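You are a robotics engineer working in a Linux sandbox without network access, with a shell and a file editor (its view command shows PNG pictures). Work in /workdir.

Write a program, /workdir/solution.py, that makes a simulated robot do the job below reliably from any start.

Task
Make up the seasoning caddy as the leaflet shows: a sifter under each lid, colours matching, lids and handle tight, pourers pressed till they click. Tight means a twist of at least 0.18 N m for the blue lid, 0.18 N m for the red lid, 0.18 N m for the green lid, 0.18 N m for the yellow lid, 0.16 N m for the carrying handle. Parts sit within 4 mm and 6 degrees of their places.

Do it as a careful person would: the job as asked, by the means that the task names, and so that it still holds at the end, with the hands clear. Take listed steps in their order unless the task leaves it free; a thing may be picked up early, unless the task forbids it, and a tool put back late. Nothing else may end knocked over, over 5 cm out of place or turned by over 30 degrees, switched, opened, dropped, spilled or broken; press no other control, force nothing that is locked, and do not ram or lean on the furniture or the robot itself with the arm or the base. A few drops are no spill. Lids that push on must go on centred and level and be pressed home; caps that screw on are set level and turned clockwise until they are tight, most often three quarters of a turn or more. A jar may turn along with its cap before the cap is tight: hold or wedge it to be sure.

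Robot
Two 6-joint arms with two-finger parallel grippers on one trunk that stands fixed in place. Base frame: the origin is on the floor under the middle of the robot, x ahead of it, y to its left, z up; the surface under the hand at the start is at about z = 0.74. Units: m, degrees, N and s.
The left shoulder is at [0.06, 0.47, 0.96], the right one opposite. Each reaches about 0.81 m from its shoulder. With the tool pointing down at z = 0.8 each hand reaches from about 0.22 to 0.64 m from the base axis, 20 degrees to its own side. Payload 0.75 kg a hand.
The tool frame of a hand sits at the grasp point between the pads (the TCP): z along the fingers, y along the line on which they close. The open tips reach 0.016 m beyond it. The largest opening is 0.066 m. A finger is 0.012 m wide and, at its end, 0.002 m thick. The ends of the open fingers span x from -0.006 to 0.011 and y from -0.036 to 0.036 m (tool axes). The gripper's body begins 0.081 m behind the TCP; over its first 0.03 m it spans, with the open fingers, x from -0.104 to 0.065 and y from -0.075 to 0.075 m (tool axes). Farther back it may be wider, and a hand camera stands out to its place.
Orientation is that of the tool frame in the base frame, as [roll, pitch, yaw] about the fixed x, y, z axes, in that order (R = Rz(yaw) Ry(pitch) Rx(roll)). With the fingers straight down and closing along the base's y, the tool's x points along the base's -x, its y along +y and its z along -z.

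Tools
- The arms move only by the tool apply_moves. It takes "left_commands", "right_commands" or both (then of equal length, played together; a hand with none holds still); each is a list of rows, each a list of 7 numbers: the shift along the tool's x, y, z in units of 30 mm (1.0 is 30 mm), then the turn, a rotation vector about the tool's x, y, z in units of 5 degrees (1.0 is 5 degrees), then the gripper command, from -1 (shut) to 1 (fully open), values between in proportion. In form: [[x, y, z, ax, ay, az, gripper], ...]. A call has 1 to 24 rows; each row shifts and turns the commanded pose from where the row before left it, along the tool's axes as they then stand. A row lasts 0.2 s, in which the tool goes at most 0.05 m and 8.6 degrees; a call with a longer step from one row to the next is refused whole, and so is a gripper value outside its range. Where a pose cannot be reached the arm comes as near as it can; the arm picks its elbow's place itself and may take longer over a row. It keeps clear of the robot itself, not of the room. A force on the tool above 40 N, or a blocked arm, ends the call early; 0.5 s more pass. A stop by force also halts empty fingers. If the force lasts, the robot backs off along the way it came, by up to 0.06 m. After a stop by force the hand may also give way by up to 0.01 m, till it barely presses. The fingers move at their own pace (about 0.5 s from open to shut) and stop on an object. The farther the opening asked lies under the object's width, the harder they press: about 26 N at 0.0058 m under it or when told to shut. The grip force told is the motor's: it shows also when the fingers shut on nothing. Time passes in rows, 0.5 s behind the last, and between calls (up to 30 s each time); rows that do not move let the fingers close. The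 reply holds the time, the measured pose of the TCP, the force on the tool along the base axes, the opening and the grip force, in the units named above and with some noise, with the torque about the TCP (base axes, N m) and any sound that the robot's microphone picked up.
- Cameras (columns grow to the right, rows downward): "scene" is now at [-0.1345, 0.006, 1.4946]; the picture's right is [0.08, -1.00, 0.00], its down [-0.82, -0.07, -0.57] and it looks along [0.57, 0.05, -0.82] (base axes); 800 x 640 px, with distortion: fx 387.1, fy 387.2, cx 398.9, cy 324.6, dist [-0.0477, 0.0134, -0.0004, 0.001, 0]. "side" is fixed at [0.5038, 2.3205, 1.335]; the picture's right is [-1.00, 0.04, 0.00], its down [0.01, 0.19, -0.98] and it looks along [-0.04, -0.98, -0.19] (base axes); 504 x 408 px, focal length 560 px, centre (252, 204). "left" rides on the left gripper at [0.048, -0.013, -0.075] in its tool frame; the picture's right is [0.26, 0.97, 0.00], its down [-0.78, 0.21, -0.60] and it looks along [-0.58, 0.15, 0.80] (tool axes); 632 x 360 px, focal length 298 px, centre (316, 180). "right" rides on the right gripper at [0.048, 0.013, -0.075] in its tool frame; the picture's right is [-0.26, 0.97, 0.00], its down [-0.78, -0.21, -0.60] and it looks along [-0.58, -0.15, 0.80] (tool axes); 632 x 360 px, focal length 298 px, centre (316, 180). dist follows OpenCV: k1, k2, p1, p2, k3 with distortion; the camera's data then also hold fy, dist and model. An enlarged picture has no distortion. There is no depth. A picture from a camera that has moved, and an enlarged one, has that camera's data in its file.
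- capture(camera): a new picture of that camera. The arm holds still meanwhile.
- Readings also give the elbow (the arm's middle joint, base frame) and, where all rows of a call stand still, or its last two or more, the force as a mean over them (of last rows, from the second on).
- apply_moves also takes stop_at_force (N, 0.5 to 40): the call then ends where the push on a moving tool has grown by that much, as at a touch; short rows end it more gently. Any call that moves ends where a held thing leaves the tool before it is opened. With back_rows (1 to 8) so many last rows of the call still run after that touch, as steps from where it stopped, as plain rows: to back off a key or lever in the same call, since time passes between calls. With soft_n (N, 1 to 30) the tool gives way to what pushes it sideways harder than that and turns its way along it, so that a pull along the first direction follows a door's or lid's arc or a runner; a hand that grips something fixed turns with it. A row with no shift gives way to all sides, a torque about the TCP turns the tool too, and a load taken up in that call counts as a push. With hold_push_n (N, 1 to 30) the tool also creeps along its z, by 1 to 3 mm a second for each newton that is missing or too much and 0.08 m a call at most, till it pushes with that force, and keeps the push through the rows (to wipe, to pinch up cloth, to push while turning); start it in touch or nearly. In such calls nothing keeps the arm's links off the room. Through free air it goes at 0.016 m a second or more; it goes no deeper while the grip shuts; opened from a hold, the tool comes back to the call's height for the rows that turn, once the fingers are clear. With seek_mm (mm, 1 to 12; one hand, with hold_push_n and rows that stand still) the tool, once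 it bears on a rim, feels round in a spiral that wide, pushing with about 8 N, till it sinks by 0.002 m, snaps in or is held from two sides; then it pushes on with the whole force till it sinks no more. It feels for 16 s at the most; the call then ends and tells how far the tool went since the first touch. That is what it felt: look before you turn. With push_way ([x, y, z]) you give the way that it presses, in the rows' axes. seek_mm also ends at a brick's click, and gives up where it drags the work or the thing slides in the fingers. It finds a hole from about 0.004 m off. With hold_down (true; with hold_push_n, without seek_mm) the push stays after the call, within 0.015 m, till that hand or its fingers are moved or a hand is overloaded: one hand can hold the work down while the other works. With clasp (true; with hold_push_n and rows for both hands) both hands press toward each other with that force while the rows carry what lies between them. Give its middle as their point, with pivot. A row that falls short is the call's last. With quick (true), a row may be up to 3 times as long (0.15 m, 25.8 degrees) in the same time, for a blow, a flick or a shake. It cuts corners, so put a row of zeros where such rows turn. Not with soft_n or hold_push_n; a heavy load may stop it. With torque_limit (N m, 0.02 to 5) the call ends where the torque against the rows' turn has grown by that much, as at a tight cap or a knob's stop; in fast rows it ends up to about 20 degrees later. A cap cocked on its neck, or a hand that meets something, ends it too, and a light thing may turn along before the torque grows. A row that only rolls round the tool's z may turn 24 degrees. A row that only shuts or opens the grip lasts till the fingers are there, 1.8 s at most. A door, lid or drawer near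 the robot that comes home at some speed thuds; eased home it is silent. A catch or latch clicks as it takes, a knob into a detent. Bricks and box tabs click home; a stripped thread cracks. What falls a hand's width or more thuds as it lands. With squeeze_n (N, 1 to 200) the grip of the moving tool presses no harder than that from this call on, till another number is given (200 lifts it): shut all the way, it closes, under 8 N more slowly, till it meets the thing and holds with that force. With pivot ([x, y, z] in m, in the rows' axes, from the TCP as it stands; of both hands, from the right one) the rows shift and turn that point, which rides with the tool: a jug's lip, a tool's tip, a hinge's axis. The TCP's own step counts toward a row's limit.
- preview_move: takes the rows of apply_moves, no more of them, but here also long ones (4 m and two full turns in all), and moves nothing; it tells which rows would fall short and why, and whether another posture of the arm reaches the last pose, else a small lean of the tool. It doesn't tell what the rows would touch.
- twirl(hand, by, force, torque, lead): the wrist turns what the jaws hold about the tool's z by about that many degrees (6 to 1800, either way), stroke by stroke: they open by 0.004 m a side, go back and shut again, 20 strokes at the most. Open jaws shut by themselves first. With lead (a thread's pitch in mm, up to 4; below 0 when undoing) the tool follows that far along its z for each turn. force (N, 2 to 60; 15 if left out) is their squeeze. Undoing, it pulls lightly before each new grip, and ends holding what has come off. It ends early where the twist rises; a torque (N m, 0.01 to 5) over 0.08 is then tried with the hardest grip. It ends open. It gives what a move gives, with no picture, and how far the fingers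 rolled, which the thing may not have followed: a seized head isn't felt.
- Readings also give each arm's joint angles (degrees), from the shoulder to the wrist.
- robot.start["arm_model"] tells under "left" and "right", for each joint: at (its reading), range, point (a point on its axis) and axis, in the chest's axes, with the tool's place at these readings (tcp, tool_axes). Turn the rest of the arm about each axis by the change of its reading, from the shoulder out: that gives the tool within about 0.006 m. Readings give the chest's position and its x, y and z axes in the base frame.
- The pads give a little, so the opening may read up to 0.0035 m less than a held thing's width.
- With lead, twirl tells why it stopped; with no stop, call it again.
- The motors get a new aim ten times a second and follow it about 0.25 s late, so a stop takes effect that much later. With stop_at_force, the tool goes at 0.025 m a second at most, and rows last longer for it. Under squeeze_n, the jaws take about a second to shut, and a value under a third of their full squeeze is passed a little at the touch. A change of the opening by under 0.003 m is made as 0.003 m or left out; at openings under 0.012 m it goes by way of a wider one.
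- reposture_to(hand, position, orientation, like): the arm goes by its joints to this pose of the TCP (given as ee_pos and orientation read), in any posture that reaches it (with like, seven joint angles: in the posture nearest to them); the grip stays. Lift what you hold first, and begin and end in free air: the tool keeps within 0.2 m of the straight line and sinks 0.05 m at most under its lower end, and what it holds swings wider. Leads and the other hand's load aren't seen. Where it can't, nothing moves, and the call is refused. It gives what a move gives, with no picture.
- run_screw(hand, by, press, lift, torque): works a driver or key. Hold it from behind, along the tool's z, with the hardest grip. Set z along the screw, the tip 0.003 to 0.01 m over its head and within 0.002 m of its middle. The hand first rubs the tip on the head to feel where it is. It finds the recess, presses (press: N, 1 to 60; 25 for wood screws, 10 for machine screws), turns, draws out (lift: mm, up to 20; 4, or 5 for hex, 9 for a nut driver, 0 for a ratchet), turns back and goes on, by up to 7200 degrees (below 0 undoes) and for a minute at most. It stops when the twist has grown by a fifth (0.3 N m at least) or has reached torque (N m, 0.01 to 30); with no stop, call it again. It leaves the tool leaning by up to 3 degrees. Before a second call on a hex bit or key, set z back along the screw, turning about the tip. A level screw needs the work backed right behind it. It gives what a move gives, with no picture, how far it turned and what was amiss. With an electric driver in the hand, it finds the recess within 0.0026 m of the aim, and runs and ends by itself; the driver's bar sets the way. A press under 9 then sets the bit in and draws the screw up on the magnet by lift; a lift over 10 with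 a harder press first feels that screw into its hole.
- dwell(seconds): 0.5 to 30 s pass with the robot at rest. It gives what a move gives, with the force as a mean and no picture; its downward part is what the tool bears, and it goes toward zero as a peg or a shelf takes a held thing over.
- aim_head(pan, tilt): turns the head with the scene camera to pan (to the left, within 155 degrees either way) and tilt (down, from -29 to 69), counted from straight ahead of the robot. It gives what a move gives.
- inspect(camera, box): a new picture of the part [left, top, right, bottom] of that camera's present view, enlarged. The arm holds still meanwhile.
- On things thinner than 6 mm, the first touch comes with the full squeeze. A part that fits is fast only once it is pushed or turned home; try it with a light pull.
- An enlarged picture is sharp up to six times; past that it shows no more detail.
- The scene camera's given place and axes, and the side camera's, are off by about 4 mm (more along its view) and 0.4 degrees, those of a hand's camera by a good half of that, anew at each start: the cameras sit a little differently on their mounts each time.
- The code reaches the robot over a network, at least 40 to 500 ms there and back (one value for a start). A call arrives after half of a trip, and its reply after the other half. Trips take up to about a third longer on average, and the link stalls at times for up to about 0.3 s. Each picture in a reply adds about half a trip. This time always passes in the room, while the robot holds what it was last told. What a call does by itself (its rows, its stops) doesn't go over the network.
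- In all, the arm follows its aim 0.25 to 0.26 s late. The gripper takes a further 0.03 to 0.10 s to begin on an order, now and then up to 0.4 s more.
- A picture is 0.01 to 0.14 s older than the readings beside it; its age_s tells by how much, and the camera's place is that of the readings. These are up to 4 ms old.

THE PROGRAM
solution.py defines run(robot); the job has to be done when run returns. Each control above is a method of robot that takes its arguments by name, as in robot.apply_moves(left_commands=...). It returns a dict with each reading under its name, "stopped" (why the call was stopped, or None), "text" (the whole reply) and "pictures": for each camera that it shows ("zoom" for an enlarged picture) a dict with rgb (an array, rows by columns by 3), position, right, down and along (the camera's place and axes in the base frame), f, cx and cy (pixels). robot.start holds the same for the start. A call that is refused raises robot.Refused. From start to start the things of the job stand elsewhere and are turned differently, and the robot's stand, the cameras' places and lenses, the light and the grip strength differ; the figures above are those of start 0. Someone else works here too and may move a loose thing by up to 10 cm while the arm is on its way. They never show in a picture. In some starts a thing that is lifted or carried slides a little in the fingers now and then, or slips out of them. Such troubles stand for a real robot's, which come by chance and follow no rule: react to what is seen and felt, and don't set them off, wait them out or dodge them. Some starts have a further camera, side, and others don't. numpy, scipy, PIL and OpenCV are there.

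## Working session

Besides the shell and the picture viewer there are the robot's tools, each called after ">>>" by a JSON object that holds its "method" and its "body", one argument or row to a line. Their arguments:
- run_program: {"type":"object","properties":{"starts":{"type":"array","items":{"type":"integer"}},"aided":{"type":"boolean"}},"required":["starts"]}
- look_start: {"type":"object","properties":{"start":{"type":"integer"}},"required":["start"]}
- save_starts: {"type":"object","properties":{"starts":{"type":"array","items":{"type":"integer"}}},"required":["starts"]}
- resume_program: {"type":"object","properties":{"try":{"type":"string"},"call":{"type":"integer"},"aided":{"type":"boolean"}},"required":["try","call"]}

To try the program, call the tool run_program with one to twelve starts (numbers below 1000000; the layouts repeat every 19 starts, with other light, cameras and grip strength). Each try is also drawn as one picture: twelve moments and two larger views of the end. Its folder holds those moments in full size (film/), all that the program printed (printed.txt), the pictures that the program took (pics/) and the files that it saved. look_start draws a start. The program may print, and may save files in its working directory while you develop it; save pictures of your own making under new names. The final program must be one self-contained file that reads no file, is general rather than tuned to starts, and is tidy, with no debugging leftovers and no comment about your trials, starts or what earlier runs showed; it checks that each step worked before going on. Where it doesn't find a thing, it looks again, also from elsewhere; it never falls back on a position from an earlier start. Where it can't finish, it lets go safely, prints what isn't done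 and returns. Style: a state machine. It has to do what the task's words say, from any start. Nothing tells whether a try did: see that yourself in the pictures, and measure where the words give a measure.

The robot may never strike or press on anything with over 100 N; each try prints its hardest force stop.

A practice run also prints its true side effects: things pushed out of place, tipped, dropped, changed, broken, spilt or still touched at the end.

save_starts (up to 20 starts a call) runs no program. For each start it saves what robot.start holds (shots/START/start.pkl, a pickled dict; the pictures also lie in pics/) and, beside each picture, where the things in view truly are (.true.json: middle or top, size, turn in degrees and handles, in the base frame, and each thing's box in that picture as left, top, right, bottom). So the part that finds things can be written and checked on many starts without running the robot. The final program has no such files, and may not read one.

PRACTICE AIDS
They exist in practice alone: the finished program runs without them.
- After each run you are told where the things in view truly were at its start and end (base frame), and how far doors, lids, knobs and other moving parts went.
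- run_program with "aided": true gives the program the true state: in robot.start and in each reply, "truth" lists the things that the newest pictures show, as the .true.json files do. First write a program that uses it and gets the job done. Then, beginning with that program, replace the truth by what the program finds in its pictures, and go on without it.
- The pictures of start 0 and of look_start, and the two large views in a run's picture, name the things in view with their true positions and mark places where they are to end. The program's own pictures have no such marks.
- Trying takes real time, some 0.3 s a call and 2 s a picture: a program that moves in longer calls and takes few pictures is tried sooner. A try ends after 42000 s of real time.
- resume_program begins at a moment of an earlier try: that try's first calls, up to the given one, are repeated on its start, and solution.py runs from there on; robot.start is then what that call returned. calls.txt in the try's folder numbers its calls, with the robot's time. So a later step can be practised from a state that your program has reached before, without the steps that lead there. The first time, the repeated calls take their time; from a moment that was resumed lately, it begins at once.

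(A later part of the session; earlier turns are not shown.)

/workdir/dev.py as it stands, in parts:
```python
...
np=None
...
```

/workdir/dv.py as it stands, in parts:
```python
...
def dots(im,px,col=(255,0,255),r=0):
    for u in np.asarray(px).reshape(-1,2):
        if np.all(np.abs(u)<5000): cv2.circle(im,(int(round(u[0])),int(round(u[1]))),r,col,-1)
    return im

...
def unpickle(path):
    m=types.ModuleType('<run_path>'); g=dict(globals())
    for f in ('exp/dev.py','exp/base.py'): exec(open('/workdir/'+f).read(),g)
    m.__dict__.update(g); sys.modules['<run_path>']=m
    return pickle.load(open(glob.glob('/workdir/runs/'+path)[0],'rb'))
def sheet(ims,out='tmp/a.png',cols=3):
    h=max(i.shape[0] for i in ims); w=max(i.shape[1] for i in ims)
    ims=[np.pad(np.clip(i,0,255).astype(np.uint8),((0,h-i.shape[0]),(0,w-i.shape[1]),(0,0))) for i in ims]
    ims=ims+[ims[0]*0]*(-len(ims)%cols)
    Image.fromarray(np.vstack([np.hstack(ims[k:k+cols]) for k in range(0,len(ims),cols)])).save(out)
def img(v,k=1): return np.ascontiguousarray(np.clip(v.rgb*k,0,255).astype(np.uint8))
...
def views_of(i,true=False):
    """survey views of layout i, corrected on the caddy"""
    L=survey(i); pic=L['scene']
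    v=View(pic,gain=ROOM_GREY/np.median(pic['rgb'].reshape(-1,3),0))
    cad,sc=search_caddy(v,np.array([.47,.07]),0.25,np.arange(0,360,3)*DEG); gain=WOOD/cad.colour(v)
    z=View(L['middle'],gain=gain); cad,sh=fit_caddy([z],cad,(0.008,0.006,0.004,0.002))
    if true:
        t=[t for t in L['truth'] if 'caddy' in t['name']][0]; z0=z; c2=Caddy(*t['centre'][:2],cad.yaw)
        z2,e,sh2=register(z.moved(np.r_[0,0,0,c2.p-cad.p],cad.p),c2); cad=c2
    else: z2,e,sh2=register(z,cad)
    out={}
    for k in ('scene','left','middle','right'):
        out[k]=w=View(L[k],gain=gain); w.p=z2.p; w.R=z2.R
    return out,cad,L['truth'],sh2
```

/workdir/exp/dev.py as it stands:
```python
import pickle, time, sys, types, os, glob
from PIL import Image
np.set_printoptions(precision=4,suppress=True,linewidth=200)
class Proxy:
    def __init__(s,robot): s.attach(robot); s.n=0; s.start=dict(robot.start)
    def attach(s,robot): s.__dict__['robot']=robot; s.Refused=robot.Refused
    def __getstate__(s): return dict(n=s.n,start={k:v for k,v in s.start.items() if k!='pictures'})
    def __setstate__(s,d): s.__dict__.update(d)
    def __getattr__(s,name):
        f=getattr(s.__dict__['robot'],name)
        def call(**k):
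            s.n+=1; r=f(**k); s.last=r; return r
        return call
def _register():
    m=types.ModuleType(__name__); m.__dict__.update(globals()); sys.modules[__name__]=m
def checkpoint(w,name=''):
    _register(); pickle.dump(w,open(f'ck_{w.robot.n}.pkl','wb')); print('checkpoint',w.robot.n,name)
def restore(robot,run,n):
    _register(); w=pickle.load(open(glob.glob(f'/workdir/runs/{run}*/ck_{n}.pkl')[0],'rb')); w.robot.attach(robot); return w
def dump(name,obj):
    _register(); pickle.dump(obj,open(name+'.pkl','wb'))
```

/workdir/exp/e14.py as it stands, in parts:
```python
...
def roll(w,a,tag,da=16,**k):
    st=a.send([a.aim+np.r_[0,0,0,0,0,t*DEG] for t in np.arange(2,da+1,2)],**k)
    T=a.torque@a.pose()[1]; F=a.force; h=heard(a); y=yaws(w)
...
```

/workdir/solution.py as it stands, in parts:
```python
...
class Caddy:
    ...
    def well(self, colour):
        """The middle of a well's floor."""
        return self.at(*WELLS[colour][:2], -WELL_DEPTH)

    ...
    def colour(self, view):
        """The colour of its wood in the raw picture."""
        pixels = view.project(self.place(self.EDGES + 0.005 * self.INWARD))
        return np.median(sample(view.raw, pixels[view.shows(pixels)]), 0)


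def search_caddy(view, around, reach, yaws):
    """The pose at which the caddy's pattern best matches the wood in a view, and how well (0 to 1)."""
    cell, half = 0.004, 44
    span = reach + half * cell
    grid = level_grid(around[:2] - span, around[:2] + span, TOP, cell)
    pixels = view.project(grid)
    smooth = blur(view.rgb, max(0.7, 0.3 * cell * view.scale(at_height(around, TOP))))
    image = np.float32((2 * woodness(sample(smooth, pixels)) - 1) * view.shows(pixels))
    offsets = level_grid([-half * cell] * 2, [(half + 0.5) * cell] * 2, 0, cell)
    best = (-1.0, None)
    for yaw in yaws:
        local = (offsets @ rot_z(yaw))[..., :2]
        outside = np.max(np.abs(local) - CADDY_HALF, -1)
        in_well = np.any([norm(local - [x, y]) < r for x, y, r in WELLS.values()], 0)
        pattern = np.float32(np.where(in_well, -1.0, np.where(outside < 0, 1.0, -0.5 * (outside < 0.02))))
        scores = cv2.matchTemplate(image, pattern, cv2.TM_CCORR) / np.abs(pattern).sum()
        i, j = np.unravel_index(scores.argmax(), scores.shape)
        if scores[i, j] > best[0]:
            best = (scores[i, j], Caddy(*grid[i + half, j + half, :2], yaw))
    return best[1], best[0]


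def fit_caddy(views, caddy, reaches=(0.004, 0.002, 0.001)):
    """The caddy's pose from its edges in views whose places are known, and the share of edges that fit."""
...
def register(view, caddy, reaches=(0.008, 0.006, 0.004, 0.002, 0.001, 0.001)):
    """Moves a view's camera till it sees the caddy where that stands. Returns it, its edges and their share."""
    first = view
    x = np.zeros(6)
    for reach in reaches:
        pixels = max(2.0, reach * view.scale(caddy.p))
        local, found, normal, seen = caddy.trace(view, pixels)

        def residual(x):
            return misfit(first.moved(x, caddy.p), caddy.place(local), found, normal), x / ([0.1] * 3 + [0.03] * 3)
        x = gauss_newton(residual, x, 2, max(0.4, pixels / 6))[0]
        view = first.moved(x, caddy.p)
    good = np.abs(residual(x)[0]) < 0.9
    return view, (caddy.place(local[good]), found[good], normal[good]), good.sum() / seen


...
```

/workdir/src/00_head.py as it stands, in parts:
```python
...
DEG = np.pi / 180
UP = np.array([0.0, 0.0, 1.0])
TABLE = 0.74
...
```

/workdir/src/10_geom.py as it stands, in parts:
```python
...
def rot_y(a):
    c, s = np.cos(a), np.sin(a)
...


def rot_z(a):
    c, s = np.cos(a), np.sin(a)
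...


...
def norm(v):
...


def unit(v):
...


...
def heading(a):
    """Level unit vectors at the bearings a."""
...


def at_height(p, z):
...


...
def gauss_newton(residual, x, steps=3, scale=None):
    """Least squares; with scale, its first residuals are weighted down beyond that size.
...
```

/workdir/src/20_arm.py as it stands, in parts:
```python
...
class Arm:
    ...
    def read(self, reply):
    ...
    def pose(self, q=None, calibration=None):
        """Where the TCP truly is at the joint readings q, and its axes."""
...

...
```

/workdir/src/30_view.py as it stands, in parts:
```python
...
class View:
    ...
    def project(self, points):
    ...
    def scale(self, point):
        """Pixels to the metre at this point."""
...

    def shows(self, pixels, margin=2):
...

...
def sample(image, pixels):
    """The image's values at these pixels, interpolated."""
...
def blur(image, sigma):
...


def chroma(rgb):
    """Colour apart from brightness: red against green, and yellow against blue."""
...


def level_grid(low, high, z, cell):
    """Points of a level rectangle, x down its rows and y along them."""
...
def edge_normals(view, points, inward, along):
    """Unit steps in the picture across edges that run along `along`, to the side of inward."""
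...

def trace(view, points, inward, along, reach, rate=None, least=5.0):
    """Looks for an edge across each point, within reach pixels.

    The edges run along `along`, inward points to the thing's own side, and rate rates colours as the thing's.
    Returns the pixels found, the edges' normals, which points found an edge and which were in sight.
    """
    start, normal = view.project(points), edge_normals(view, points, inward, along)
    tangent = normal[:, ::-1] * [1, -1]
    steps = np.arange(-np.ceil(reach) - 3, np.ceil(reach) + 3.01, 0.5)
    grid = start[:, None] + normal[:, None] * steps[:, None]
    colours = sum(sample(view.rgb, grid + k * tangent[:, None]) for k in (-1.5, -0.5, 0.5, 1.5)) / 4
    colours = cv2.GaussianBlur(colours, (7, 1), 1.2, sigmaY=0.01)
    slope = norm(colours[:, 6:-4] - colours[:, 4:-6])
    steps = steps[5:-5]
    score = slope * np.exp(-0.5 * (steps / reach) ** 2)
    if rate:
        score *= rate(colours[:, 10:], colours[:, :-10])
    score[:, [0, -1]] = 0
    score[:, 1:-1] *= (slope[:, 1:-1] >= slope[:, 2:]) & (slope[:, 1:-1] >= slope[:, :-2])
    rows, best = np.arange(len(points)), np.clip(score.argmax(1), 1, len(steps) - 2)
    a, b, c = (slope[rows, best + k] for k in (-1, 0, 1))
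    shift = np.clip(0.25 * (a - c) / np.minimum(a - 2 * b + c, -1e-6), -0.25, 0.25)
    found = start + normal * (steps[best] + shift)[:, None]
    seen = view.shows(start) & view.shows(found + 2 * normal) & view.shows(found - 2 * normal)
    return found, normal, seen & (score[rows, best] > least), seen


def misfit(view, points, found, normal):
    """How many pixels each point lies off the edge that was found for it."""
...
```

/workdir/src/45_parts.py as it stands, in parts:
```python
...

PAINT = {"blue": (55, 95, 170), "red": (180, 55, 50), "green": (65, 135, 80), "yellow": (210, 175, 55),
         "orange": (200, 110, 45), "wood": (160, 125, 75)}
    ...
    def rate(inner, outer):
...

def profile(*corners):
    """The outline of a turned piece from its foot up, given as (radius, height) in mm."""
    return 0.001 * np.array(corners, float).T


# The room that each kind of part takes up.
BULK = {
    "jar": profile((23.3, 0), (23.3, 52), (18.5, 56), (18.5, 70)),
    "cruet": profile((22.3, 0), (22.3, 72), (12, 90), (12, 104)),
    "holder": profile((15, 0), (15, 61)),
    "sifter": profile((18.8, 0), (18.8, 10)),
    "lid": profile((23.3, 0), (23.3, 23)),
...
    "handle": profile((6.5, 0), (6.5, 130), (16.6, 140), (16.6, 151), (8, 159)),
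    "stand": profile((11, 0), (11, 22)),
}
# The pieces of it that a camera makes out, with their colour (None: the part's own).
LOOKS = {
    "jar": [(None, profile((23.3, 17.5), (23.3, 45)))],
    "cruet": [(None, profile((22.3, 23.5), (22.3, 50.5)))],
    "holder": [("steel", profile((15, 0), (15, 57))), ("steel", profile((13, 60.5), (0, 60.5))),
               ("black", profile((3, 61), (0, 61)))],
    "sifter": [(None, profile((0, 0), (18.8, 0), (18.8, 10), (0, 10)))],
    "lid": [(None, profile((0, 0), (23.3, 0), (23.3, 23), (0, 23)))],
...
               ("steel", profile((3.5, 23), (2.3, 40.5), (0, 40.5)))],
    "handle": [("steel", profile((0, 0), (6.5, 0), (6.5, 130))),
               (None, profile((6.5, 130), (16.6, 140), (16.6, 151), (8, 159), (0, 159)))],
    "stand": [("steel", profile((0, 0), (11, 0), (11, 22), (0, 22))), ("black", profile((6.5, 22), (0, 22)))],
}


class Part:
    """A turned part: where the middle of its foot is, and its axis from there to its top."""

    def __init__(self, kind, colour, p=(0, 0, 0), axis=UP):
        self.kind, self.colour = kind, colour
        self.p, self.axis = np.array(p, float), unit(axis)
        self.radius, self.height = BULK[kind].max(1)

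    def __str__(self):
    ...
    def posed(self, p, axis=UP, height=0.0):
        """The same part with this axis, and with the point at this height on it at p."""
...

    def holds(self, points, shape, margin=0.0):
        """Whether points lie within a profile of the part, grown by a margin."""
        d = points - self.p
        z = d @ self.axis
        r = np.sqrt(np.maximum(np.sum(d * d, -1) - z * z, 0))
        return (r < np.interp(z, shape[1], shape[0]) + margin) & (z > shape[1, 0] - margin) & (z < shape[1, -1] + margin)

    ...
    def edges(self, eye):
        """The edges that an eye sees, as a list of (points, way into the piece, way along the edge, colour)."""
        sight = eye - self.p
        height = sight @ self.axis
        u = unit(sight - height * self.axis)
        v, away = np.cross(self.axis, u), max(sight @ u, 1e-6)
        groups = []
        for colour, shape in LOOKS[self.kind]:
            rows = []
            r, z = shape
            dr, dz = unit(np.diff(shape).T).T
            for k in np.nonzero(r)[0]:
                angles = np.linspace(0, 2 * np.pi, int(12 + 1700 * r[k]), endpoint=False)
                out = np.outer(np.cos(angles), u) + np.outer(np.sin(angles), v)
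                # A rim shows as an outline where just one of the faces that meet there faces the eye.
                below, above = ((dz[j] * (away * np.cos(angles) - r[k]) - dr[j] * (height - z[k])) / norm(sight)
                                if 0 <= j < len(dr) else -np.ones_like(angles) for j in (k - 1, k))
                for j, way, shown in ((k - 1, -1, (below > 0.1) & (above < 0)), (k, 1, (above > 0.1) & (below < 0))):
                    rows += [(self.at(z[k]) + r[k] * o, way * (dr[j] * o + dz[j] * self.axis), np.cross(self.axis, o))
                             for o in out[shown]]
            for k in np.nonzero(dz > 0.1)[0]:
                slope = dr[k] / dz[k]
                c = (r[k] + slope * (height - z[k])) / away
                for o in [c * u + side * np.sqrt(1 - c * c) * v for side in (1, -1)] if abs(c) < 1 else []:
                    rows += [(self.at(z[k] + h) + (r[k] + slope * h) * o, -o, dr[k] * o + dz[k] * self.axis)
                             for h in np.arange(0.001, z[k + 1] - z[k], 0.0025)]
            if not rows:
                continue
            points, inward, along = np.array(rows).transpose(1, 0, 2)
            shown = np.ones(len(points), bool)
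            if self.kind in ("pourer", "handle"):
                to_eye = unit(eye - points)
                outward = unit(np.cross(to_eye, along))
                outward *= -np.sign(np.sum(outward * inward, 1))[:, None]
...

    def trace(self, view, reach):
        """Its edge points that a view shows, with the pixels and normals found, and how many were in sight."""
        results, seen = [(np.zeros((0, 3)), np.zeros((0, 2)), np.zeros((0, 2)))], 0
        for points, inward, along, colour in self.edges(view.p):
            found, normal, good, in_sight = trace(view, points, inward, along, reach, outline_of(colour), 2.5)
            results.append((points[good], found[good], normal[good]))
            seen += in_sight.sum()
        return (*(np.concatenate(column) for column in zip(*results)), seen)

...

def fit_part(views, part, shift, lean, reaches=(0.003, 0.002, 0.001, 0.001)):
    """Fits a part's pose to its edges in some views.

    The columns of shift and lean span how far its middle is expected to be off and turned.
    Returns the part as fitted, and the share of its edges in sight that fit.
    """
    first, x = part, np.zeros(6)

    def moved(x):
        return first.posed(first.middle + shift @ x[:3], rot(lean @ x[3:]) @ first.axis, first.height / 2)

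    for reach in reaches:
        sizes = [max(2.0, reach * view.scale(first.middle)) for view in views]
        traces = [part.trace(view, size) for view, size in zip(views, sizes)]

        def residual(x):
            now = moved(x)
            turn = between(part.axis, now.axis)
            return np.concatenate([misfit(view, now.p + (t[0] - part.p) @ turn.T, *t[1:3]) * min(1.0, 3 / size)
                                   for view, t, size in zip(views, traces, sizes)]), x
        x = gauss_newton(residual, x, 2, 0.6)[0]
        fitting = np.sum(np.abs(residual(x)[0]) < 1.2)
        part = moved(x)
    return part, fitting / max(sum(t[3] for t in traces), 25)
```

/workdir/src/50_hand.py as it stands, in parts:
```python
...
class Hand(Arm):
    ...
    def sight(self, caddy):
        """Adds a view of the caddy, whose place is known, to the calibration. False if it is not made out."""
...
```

View /workdir/tmp/a.png

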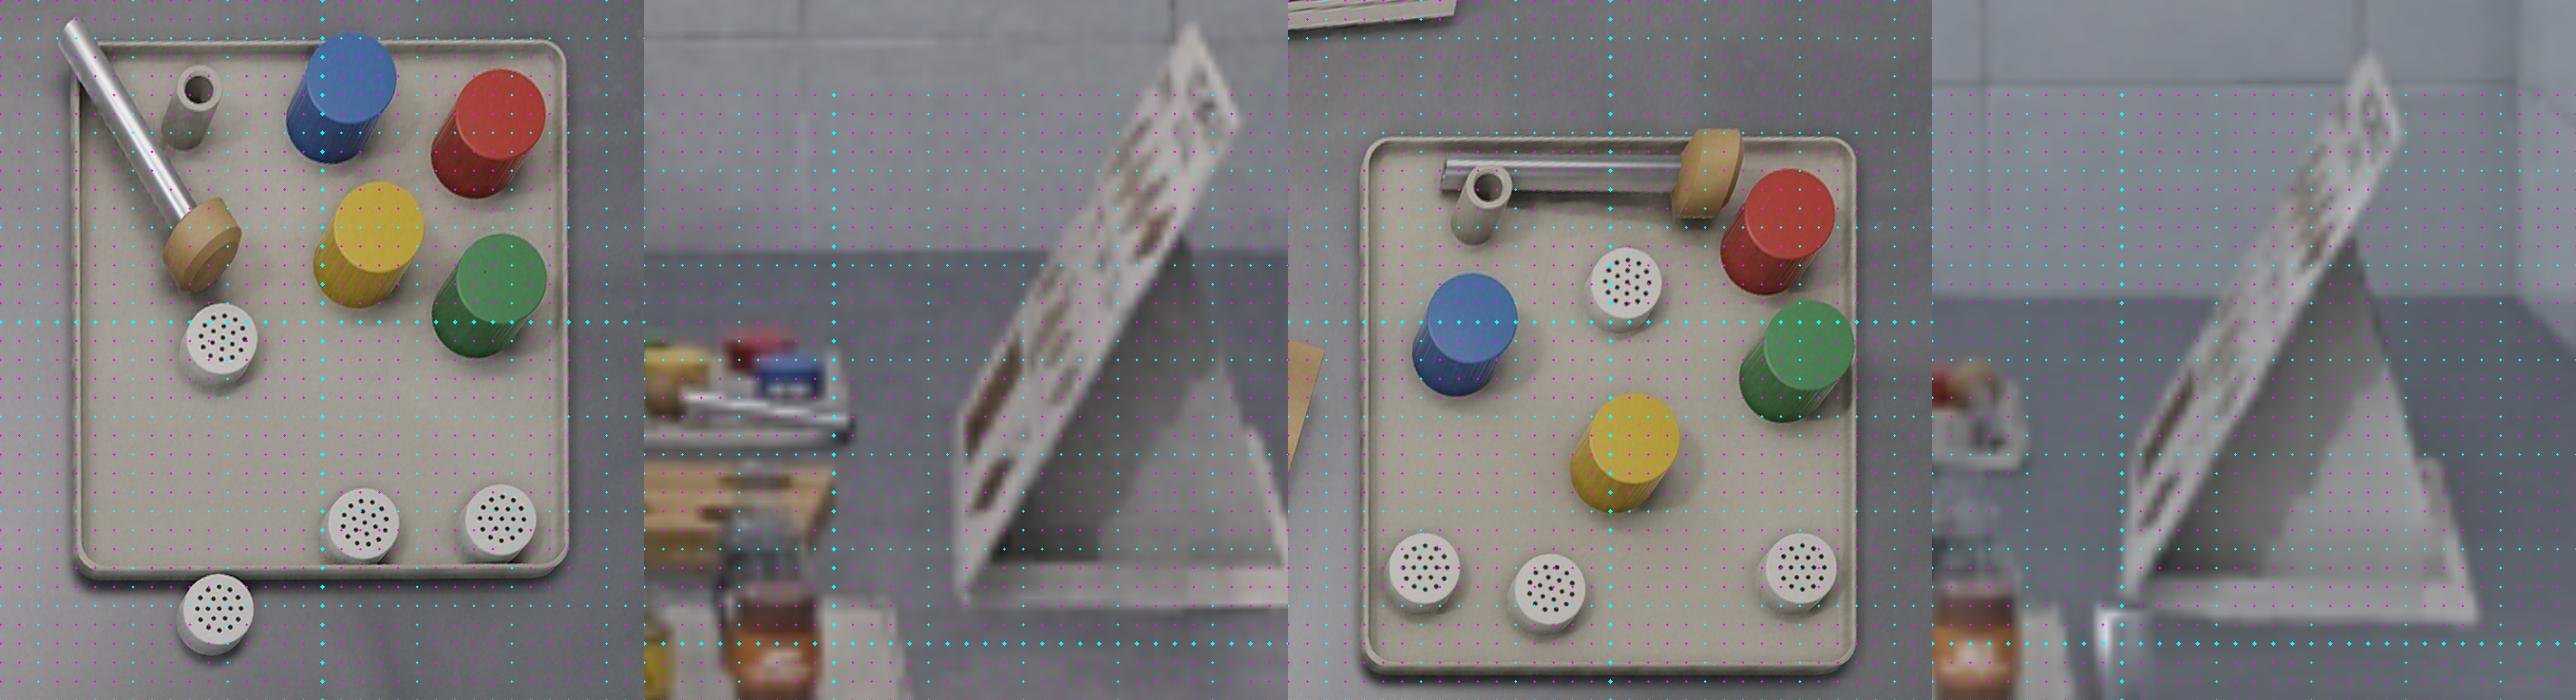

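```bash
cd /workdir && python3 - <<'E'
s=open('src/30_view.py').read().rstrip()+'\n'
s+='''

# ---------------------------------------------------------------- colours and outlines

PAINT = {"blue": (55, 95, 170), "red": (180, 55, 50), "green": (65, 135, 80), "yellow": (210, 175, 55),
         "orange": (200, 110, 45), "wood": (160, 125, 75)}
BAMBOO = np.array([165.0, 143.0, 111.0])
ROOM_GREY = np.array([112.0, 115.0, 118.0])


def likeness(rgb, colour):
    """How much these pixels look like a colour, from 0 to 1."""
    tint, light = chroma(rgb), np.mean(rgb, -1)
    if colour == "bamboo":
        off = (tint - chroma(BAMBOO)) / np.float32([0.035, 0.04])
        return np.exp(-0.5 * np.sum(off * off, -1) ** 1.5)
    if colour in PAINT:
        own = chroma(PAINT[colour])
        along, across = tint @ unit(own), tint @ unit(own[::-1] * [1, -1])
        strength = np.clip((along / norm(own) - 0.3) / 0.3, 0, 1)
        return np.float32(strength * np.exp(-0.5 * (np.arctan2(across, along) / (13 * DEG)) ** 4))
    grey = np.clip((0.1 - norm(tint)) / 0.04, 0, 1)
    return np.float32(grey * np.clip((95 - light) / 30, 0, 1) if colour == "black" else grey)


def outline_rating(colour, inner, outer):
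    """How well the colours on both sides of an edge suit the outline of a piece of this colour."""
    own = likeness(inner, colour)
    if colour in PAINT:
        return own * (1.15 - likeness(outer, colour))
    if colour == "white":
        return own * (np.min(inner, -1) > np.min(outer, -1))
    if colour == "black":
        return own * (np.mean(inner, -1) < np.mean(outer, -1))
    if colour == "cream":
        yellower = np.clip((chroma(inner) - chroma(outer))[..., 1] / 0.02, 0, 1)
        return own * (yellower + (np.mean(inner, -1) > np.mean(outer, -1))) / 2
    return own


class Outlined:
    """A thing that is made out by its edges.

    Its edges(eye) lists what an eye sees of them, as (points, way into the piece, way along the edge, colour).
    """

    def trace(self, view, reach):
        """Its edge points that a view shows, with the pixels and normals found, and how many were in sight."""
        results, seen = [(np.zeros((0, 3)), np.zeros((0, 2)), np.zeros((0, 2)))], 0
        for points, inward, along, colour in self.edges(view.p):
            found, normal, good, in_sight = trace(view, points, inward, along, reach, colour)
            results.append((points[good], found[good], normal[good]))
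            seen += in_sight.sum()
        return (*(np.concatenate(column) for column in zip(*results)), seen)

    def contrast(self, view, shifts, width, stride=1):
        """How plainly a view shows its outline, this wide, with the thing moved by each of these shifts (0 to 1)."""
        total, count = np.zeros(len(shifts)), 0
        for *group, colour in self.edges(view.p):
            points, inward, along = (column[::stride] for column in group)
            pixels = view.project(points + shifts[:, None])
            across = max(1.5, width * view.scale(points[0])) * edge_normals(view, points, inward, along)
            inner, outer = (sample(view.rgb, pixels + way * across) for way in (1, -1))
            plain = np.minimum(norm(inner - outer) / 35, 1) * np.minimum(outline_rating(colour, inner, outer), 1)
            total += np.where(view.shows(pixels), plain, 0.25).sum(1)
            count += len(points)
        return total / max(count, 1)


def search(view, poses, reach, step, stride=1):
    """The best match in a view among these poses of a thing, each shifted level within reach, and its contrast."""
    reach = np.broadcast_to(reach, 2)
    shifts = level_grid(-reach, reach + 1e-6, 0, step).reshape(-1, 3)
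    scores = np.array([pose.contrast(view, shifts, 0.8 * step, stride) for pose in poses])
    k, j = np.unravel_index(scores.argmax(), scores.shape)
    return poses[k].shifted(shifts[j]), scores[k, j]
'''
s=s.replace('''reach, rate=None, least=5.0):''','''reach, colour):''').replace('''inward points to the thing's own side, and rate rates colours as the thing's.''','''and inward points to the side that has this colour.''')
s=s.replace('''    score = slope * np.exp(-0.5 * (steps / reach) ** 2)
    if rate:
        score *= rate(colours[:, 10:], colours[:, :-10])
''','''    score = slope * np.exp(-0.5 * (steps / reach) ** 2) * outline_rating(colour, colours[:, 10:], colours[:, :-10])
''').replace('score[rows, best] > least','score[rows, best] > 2.5')
open('src/30_view.py','w').write(s)
E
cat > src/40_caddy.py <<'E'


# ---------------------------------------------------------------- the caddy and its surroundings

TOP = 0.765
WELL_DEPTH = 0.013
WELLS = {"blue": (-0.108, -0.038, 0.0242), "red": (-0.036, -0.038, 0.0242), "green": (0.036, -0.038, 0.0242),
         "yellow": (0.108, -0.038, 0.0242), "black": (-0.108, 0.038, 0.0232), "orange": (0.108, 0.038, 0.0232),
         "steel": (0.05, 0.04, 0.0162)}
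STUD = (-0.012, 0.030)
TRAY_FLOOR = 0.744
LEAFLET_SLOPE = rot_y(30 * DEG) @ UP


def straight_edge(start, end, inward, step):
    """Points along an edge short of its ends, each with the way inward and the way along."""
    start, end = np.array(start, float), np.array(end, float)
    shares = np.linspace(0, 1, int(norm(end - start) / step) + 1)[1:-1]
    return [(start + s * (end - start), inward, unit(end - start)) for s in shares]


def rectangle_edges(half, step):
    corners = np.array([[1, 1, 0], [-1, 1, 0], [-1, -1, 0], [1, -1, 0]]) * [*half, 0]
    return [row for a, b in zip(corners, np.roll(corners, -1, 0)) for row in straight_edge(a, b, unit(-a - b), step)]


class Board(Outlined):
    """A flat-sided thing on the table: its place, at its own height LEVEL, and its turn."""

    def __init__(self, x, y, yaw):
        self.state = np.array([x, y, yaw], float)
        self.p, self.yaw, self.R = np.array([x, y, self.LEVEL]), yaw, rot_z(yaw)

    def at(self, x, y, z=0.0):
        return self.p + self.R @ [x, y, z]

    def place(self, points):
        return self.p + points @ self.R.T

    def local(self, points):
        return (points - self.p) @ self.R

    def shifted(self, shift):
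        return type(self)(*(self.p + shift)[:2], self.yaw)

    def outside(self, points):
        """How far points lie outside its rectangle, seen from above."""
        return np.max(np.abs(self.local(points)[..., :2]) - self.HALF, -1)

    def edges(self, eye):
        points, inward, along = np.array(self.EDGES).transpose(1, 0, 2) @ self.R.T
        return [(self.p + points, inward, along, self.COLOUR)]


class Caddy(Board):
    LEVEL, HALF, COLOUR = TOP, np.array([0.15, 0.075]), "bamboo"
    EDGES = rectangle_edges(HALF, 0.005) + [(r * out + [x, y, 0], out, np.cross(out, UP)) for x, y, r in WELLS.values()
                                            for out in heading(np.arange(0, 360, 10) * DEG)]

    def well(self, colour):
        """The middle of a well's floor."""
        return self.at(*WELLS[colour][:2], -WELL_DEPTH)

    def colour(self, view):
        """The colour of its wood in the raw picture."""
        points, inward = self.edges(view.p)[0][:2]
        pixels = view.project(points + 0.005 * inward)
        return np.median(sample(view.raw, pixels[view.shows(pixels)]), 0)


class Tray(Board):
    LEVEL, HALF, COLOUR = 0.751, np.array([0.14, 0.13]), "cream"
    EDGES = rectangle_edges(HALF, 0.014)


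class Leaflet(Board):
    """The leaflet's stand, placed by the middle of its foot."""
    LEVEL, COLOUR, WIDTH, LENGTH = TABLE, "white", 0.42, 0.297
    EDGES = straight_edge((0, -WIDTH / 2, 0.002), (0, WIDTH / 2, 0.002), LEAFLET_SLOPE, 0.02)
    for y in (-WIDTH / 2, WIDTH / 2):
        EDGES += straight_edge((0, y, 0), LENGTH * LEAFLET_SLOPE + (0, y, 0), (0, -np.sign(y), 0), 0.02)


class TableEdge(Board):
    LEVEL, COLOUR = TABLE, "white"
    EDGES = straight_edge((0, -0.4, 0), (0, 0.4, 0), (1, 0, 0), 0.015)


def search_caddy(view, around, reach, yaws):
    """The pose at which the caddy's pattern best matches the wood in a view, and how well (0 to 1)."""
    cell, half = 0.004, 44
    span = reach + half * cell
    grid = level_grid(around[:2] - span, around[:2] + span, TOP, cell)
    pixels = view.project(grid)
    smooth = blur(view.rgb, max(0.7, 0.3 * cell * view.scale(at_height(around, TOP))))
    image = np.float32((2 * likeness(sample(smooth, pixels), "bamboo") - 1) * view.shows(pixels))
    offsets = level_grid([-half * cell] * 2, [(half + 0.5) * cell] * 2, 0, cell)
    best = (-1.0, None)
    for yaw in yaws:
        local = (offsets @ rot_z(yaw))[..., :2]
        outside = np.max(np.abs(local) - Caddy.HALF, -1)
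        in_well = np.any([norm(local - [x, y]) < r for x, y, r in WELLS.values()], 0)
        pattern = np.float32(np.where(in_well, -1.0, np.where(outside < 0, 1.0, -0.5 * (outside < 0.02))))
        scores = cv2.matchTemplate(image, pattern, cv2.TM_CCORR) / np.abs(pattern).sum()
        i, j = np.unravel_index(scores.argmax(), scores.shape)
        if scores[i, j] > best[0]:
            best = (scores[i, j], Caddy(*grid[i + half, j + half, :2], yaw))
    return best[1], best[0]


def fit_board(view, board, reaches=(0.004, 0.002, 0.001)):
    """Fits a board's pose to its edges in a view. Returns it, and the share of its edges in sight that fit."""
    for reach in reaches:
        pixels = max(2.0, reach * view.scale(board.p))
        points, found, normal, seen = board.trace(view, pixels)
        local, start, kind = board.local(points), board.state, type(board)

        def residual(x):
            return misfit(view, kind(*x).place(local), found, normal), (x - start) / [0.01, 0.01, 0.1]
        board = kind(*gauss_newton(residual, start, 2, max(0.5, pixels / 5))[0])
    return board, np.sum(np.abs(residual(board.state)[0]) < 1.2) / max(seen, len(board.EDGES) / 7)


def register(view, caddy, reaches=(0.008, 0.006, 0.004, 0.002, 0.001, 0.001)):
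    """Moves a view's camera till it sees the caddy where that stands. Returns it, its edges and their share."""
    first = view
    x = np.zeros(6)
    for reach in reaches:
        pixels = max(2.0, reach * view.scale(caddy.p))
        points, found, normal, seen = caddy.trace(view, pixels)

        def residual(x):
            return misfit(first.moved(x, caddy.p), points, found, normal), x / ([0.1] * 3 + [0.03] * 3)
        x = gauss_newton(residual, x, 2, max(0.4, pixels / 6))[0]
        view = first.moved(x, caddy.p)
    good = np.abs(residual(x)[0]) < 0.9
    return view, (points[good], found[good], normal[good]), good.sum() / max(seen, 60)
E
python3 - <<'E'
s=open('/workdir/src/45_parts.py').read()
a=s.index('PAINT = {'); b=s.index('def profile(')
s=s[:a]+s[b:]
a=s.index('    def trace(self, view, reach):'); b=s.index('def fit_part(')
s=s[:a].rstrip()+'\n\n\n'+s[b:]
s=s.replace('class Part:','class Part(Outlined):')
s=s.replace('''    def holds(self''','''    def shifted(self, shift):
        return self.posed(self.p + shift, self.axis)

    def holds(self''')
s=s.replace('''        """The edges that an eye sees, as a list of (points, way into the piece, way along the edge, colour)."""\n''','')
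a=s.index('# The room that'); b=s.index('class Part(')
s=s[:a]+'''# The room that each kind of part takes up.
BULK = {
    "jar": profile((23, 0), (23, 52), (18.5, 56), (18.5, 70)),
    "cruet": profile((22.2, 0), (22.2, 72), (12, 90), (12, 104)),
    "holder": profile((15, 0), (15, 61)),
    "sifter": profile((18.7, 0), (18.7, 10)),
    "lid": profile((23.3, 0), (23.3, 22.6)),
    "pourer": profile((6.8, 0), (6.8, 10.2), (12.9, 10.3), (12.9, 20), (3.5, 23), (2.3, 40.5)),
    "handle": profile((6.5, 0), (6.5, 130), (16.6, 140), (16.6, 151), (8, 159)),
    "sleeve": profile((11.5, 0), (11.5, 23)),
}
# The pieces of it that a camera makes out, with their colour (None: the part's own).
LOOKS = {
    "jar": [(None, profile((23, 19.4), (23, 45.2)))],
    "cruet": [(None, profile((22.2, 23.3), (22.2, 50.5)))],
    "holder": [("steel", profile((14.7, 0), (14.7, 57))), ("steel", profile((12.9, 60.5), (0, 60.5))),
               ("black", profile((2.8, 61), (0, 61)))],
    "sifter": [(None, profile((18.5, 9.8), (0, 9.8)))],
    "lid": [(None, profile((0, 0), (23.3, 0), (23.3, 22.6), (0, 22.6)))],
    "pourer": [(None, profile((0, 0), (6, 0), (6.8, 1.5), (6.8, 10.3), (12.9, 10.3), (12.9, 20), (3.5, 23))),
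               ("steel", profile((3.5, 23), (2.3, 40.5), (0, 40.5)))],
    "handle": [(None, profile((6.5, 130), (16.6, 140), (16.6, 151), (8, 159), (0, 159))),
               ("steel", profile((0, 0), (6.5, 0), (6.5, 130)))],
    "sleeve": [("black", profile((7.5, 23), (0, 23)))],
}


'''+s[b:]
s=s.replace('(below > 0.1) & (above < 0)), (k, 1, (above > 0.1) & (below < 0))','(below > 0.15) & (above < 0)), (k, 1, (above > 0.15) & (below < 0))')
s=s.replace('''                    rows += [(self.at(z[k] + h) + (r[k] + slope * h) * o, -o, dr[k] * o + dz[k] * self.axis)
                             for h in np.arange(0.001, z[k + 1] - z[k], 0.0025)]''','XX')
s=s.replace('for h in np.arange(0.001, z[k + 1] - z[k], 0.0025)]','for h in np.arange(0.001, z[k + 1] - z[k], 0.0025 * norm(sight) / max(away, 1e-3))]')
open('/workdir/src/45_parts.py','w').write(s)
for f in ('src/50_hand.py','dv.py','exp/base.py'):
    s=open('/workdir/'+f).read().replace('WOOD','BAMBOO').replace('fit_caddy([z],','fit_board(z,'); open('/workdir/'+f,'w').write(s)
E
cat > t4.py <<'E'
from dv import *
def turned(kind,x,y,degs): return [kind(x,y,d*DEG) for d in degs]
ims=[]
for i in range(19):
    vs,cad,T,sh=views_of(i); t0=time.time(); y=cad.p[1]; out=[]
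    for k,s in (('left',1),('right',-1)):
        tr,c=search(vs[k],turned(Tray,.48,y+s*.31,range(-8,9,2)),.09,.005,2); tr,s2=fit_board(vs[k],tr); out.append(tr)
        print(i,k,(tr.state*[1,1,1/DEG]).round(3),'%.2f %.2f'%(c,s2),end=' | ')
    gy=(out[0].p[1]+out[1].p[1])/2; fx=min(t.p[0] for t in out)-.14
    lf,c=search(vs['scene'],turned(Leaflet,.68,gy,range(-12,13,2)),(.12,.15),.007); lf,s2=fit_board(vs['scene'],lf,(.008,.005)); out.append(lf); print((lf.state*[1,1,1/DEG]).round(3),'%.2f %.2f'%(c,s2),end=' | ')
    e,c=search(vs['scene'],turned(TableEdge,fx-.08,gy,np.arange(-3,3.1,.5)),(.05,0),.003); out.append(e); print((e.state*[1,1,1/DEG]).round(3),'%.2f'%c,'%.1fs'%(time.time()-t0))
    v=vs['scene']; im=cv2.resize(img(v),None,fx=1,fy=1)
    for b in out: dots(im,v.project(b.edges(v.p)[0][0]),(255,0,255),1)
    c=v.project([.5,gy,.76]).astype(int); ims.append(im[c[1]-150:c[1]+110,c[0]-230:c[0]+250])
sheet(ims,cols=4)
E
python3 t4.py
```

```text
Traceback (most recent call last):
  File "/workdir/t4.py", line 1, in <module>
    from dv import *
  File "/workdir/dv.py", line 5, in <module>
    for _f in sorted(glob.glob('/workdir/src/*.py')): exec(compile(open(_f).read(),_f,'exec'))
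                                                           ~~~~~~~^^^^^^^^^^^^^^^^^^^^^^^^^^^
  File "/workdir/src/45_parts.py", line 108
    XX
IndentationError: expected an indented block after 'for' statement on line 107
```

View /workdir/tmp/a.png

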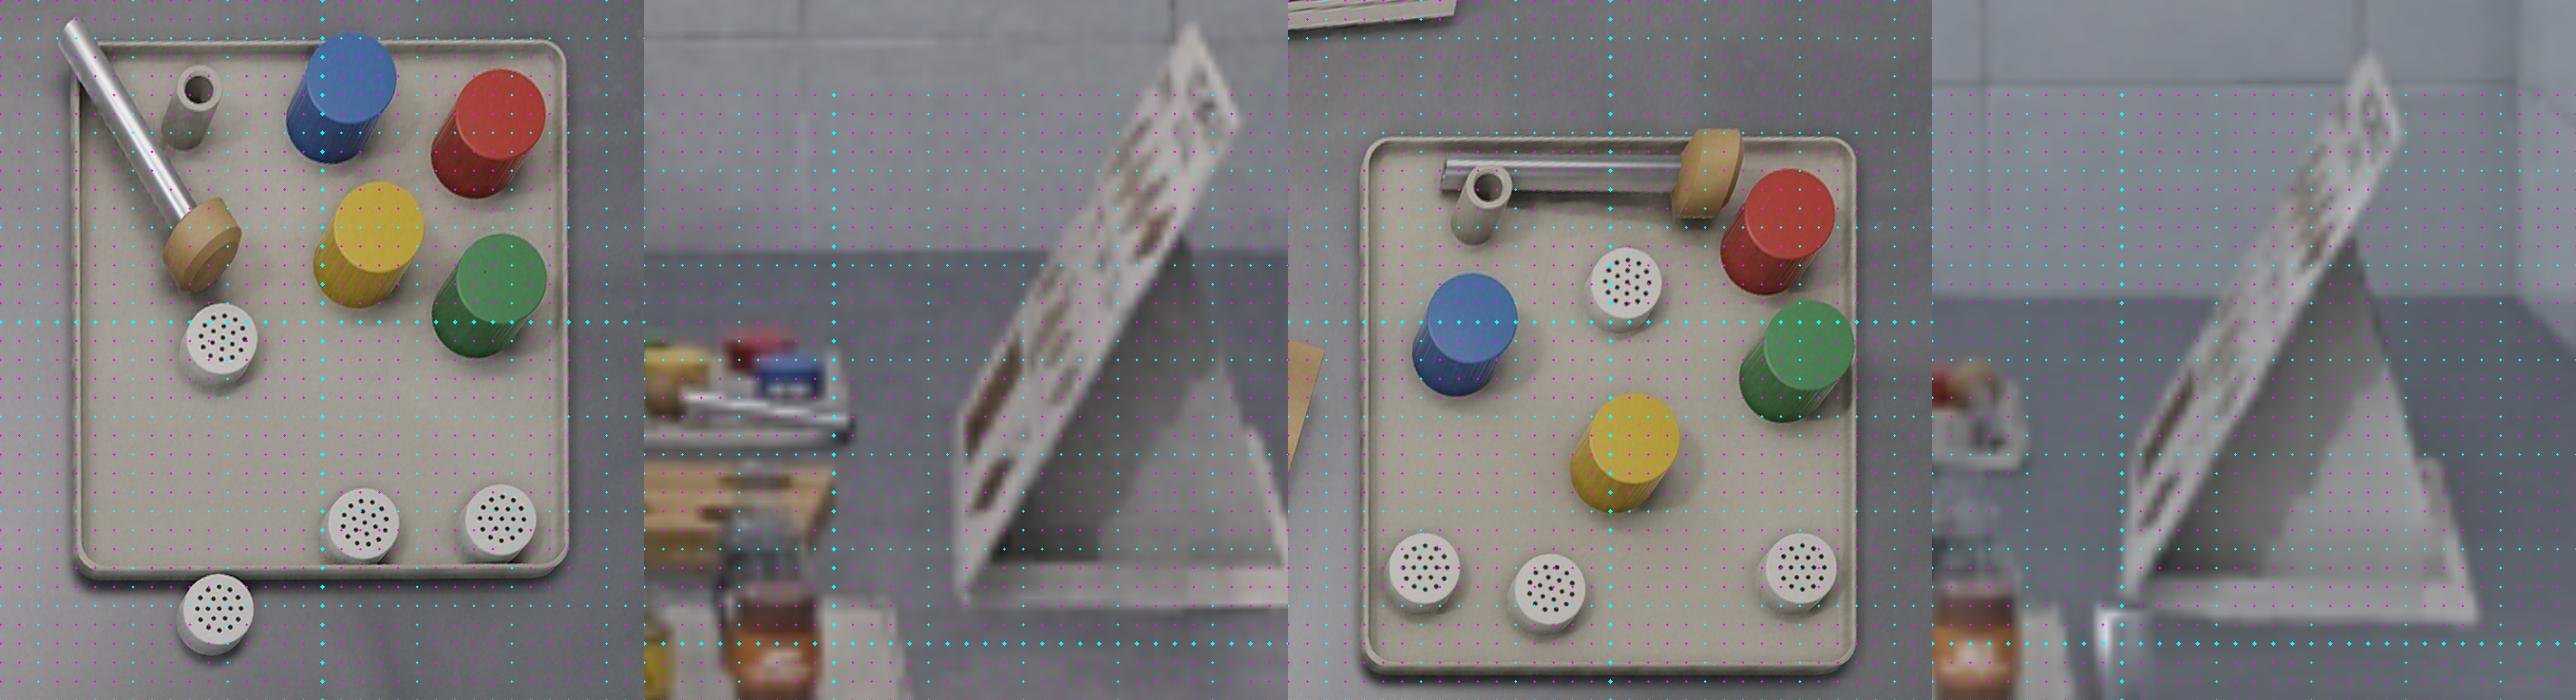

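```bash
cd /workdir && python3 - <<'E'
s=open('/workdir/src/45_parts.py').read()
s=s.replace('XX','''                    rows += [(self.at(z[k] + h) + (r[k] + slope * h) * o, -o, dr[k] * o + dz[k] * self.axis)
                             for h in np.arange(0.001, z[k + 1] - z[k], 0.0025 * norm(sight) / away)]''')
open('/workdir/src/45_parts.py','w').write(s)
E
python3 t4.py
```

```text
0 left [0.488 0.286 0.32 ] 0.61 0.86 | 0 right [ 0.491 -0.353  0.358] 0.71 0.90 | [ 0.686 -0.072  4.189] 1.00 1.00 | [ 0.251 -0.033  0.   ] 1.00 0.4s
1 left [0.476 0.389 0.062] 0.71 0.67 | 1 right [ 0.474 -0.246  0.075] 0.41 0.49 | [0.659 0.138 0.012] 1.00 1.00 | [0.24  0.071 0.   ] 1.00 0.3s
2 left [ 0.475  0.325 -0.677] 0.68 0.65 | 2 right [ 0.481 -0.322  1.929] 0.90 0.51 | [ 0.67   0.06  -3.233] 1.00 1.00 | [0.241 0.002 0.   ] 1.00 0.3s
3 left [ 0.491  0.487 -0.396] 0.67 0.67 | 3 right [ 0.486 -0.153 -0.445] 0.73 0.71 | [ 0.684  0.211 -9.8  ] 0.99 1.00 | [ 0.252  0.167 -0.5  ] 1.00 0.3s
4 left [0.492 0.443 0.101] 0.59 0.85 | 4 right [ 0.493 -0.195  0.058] 0.69 0.79 | [ 0.683  0.087 -3.731] 1.00 1.00 | [0.252 0.124 0.   ] 1.00 0.4s
5 left [ 0.438  0.343 -0.011] 0.60 0.83 | 5 right [ 0.425 -0.305  2.21 ] 0.81 0.69 | [ 0.614 -0.041 -0.292] 1.00 1.00 | [0.218 0.019 0.   ] 0.97 0.3s
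6 left [ 0.54   0.395 -0.001] 0.73 0.64 | 6 right [ 0.542 -0.244 -0.024] 0.89 1.00 | [ 0.721  0.159 -2.133] 1.00 1.00 | [0.3   0.075 0.   ] 1.00 0.3s
7 left [ 0.548  0.343 -0.154] 0.67 0.88 | 7 right [ 0.541 -0.296 -0.133] 0.71 0.67 | [ 0.726  0.007 -0.256] 1.00 1.00 | [0.307 0.024 0.   ] 1.00 0.3s
8 left [0.443 0.287 0.037] 0.59 0.81 | 8 right [ 0.439 -0.353 -0.001] 0.68 0.68 | [ 0.637 -0.063  4.554] 0.99 1.00 | [ 0.226 -0.033 -0.5  ] 1.00 0.4s
9 left [ 0.532  0.294 -0.134] 0.68 0.71 | 9 right [ 0.531 -0.346 -0.01 ] 0.87 0.81 | [ 0.732  0.013 -7.76 ] 1.00 1.00 | [ 0.294 -0.026 -0.5  ] 1.00 0.3s
10 left [0.49  0.438 0.096] 0.53 0.75 | 10 right [ 0.491 -0.202  0.175] 0.71 0.96 | [ 0.657  0.141 -1.875] 1.00 1.00 | [0.25  0.118 0.   ] 1.00 0.4s
11 left [0.468 0.457 1.777] 0.59 0.68 | 11 right [ 0.486 -0.217  1.804] 0.83 0.74 | [ 0.668  0.075 -6.07 ] 1.00 1.00 | [0.243 0.12  0.   ] 0.97 0.4s
12 left [ 0.518  0.379 -2.266] 0.54 0.82 | 12 right [ 0.519 -0.247 -0.013] 0.63 0.65 | [ 0.726  0.085 -2.39 ] 1.00 1.00 | [0.284 0.066 0.   ] 1.00 0.4s
13 left [ 0.491  0.291 -0.091] 0.57 0.82 | 13 right [ 0.471 -0.366  3.988] 0.85 0.72 | [ 0.671 -0.075  2.139] 1.00 1.00 | [ 0.249 -0.037  0.   ] 1.00 0.4s
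14 left [ 0.535  0.39  -0.11 ] 0.62 0.82 | 14 right [ 0.534 -0.249 -0.099] 0.68 0.97 | [0.726 0.079 1.481] 1.00 1.00 | [ 0.294  0.071 -0.5  ] 1.00 0.4s
15 left [0.535 0.486 0.13 ] 0.54 0.75 | 15 right [ 0.516 -0.168 -6.782] 0.67 0.93 | [ 0.711  0.2   -3.43 ] 0.99 0.98 | [0.294 0.159 0.   ] 1.00 0.4s
16 left [0.532 0.338 0.314] 0.67 0.88 | 16 right [ 0.515 -0.313 -2.853] 0.75 0.75 | [ 0.709 -0.014 -2.057] 1.00 1.00 | [0.293 0.012 0.   ] 1.00 0.3s
17 left [0.467 0.283 5.564] 0.50 0.75 | 17 right [ 0.483 -0.351  0.17 ] 0.71 0.92 | [0.661 0.031 2.677] 1.00 1.00 | [ 0.242 -0.034  0.   ] 1.00 0.3s
18 left [0.492 0.334 0.199] 0.67 0.82 | 18 right [ 0.489 -0.305  0.219] 0.76 0.61 | [ 0.678 -0.037 -0.941] 0.99 1.00 | [0.255 0.015 0.   ] 1.00 0.3s
```

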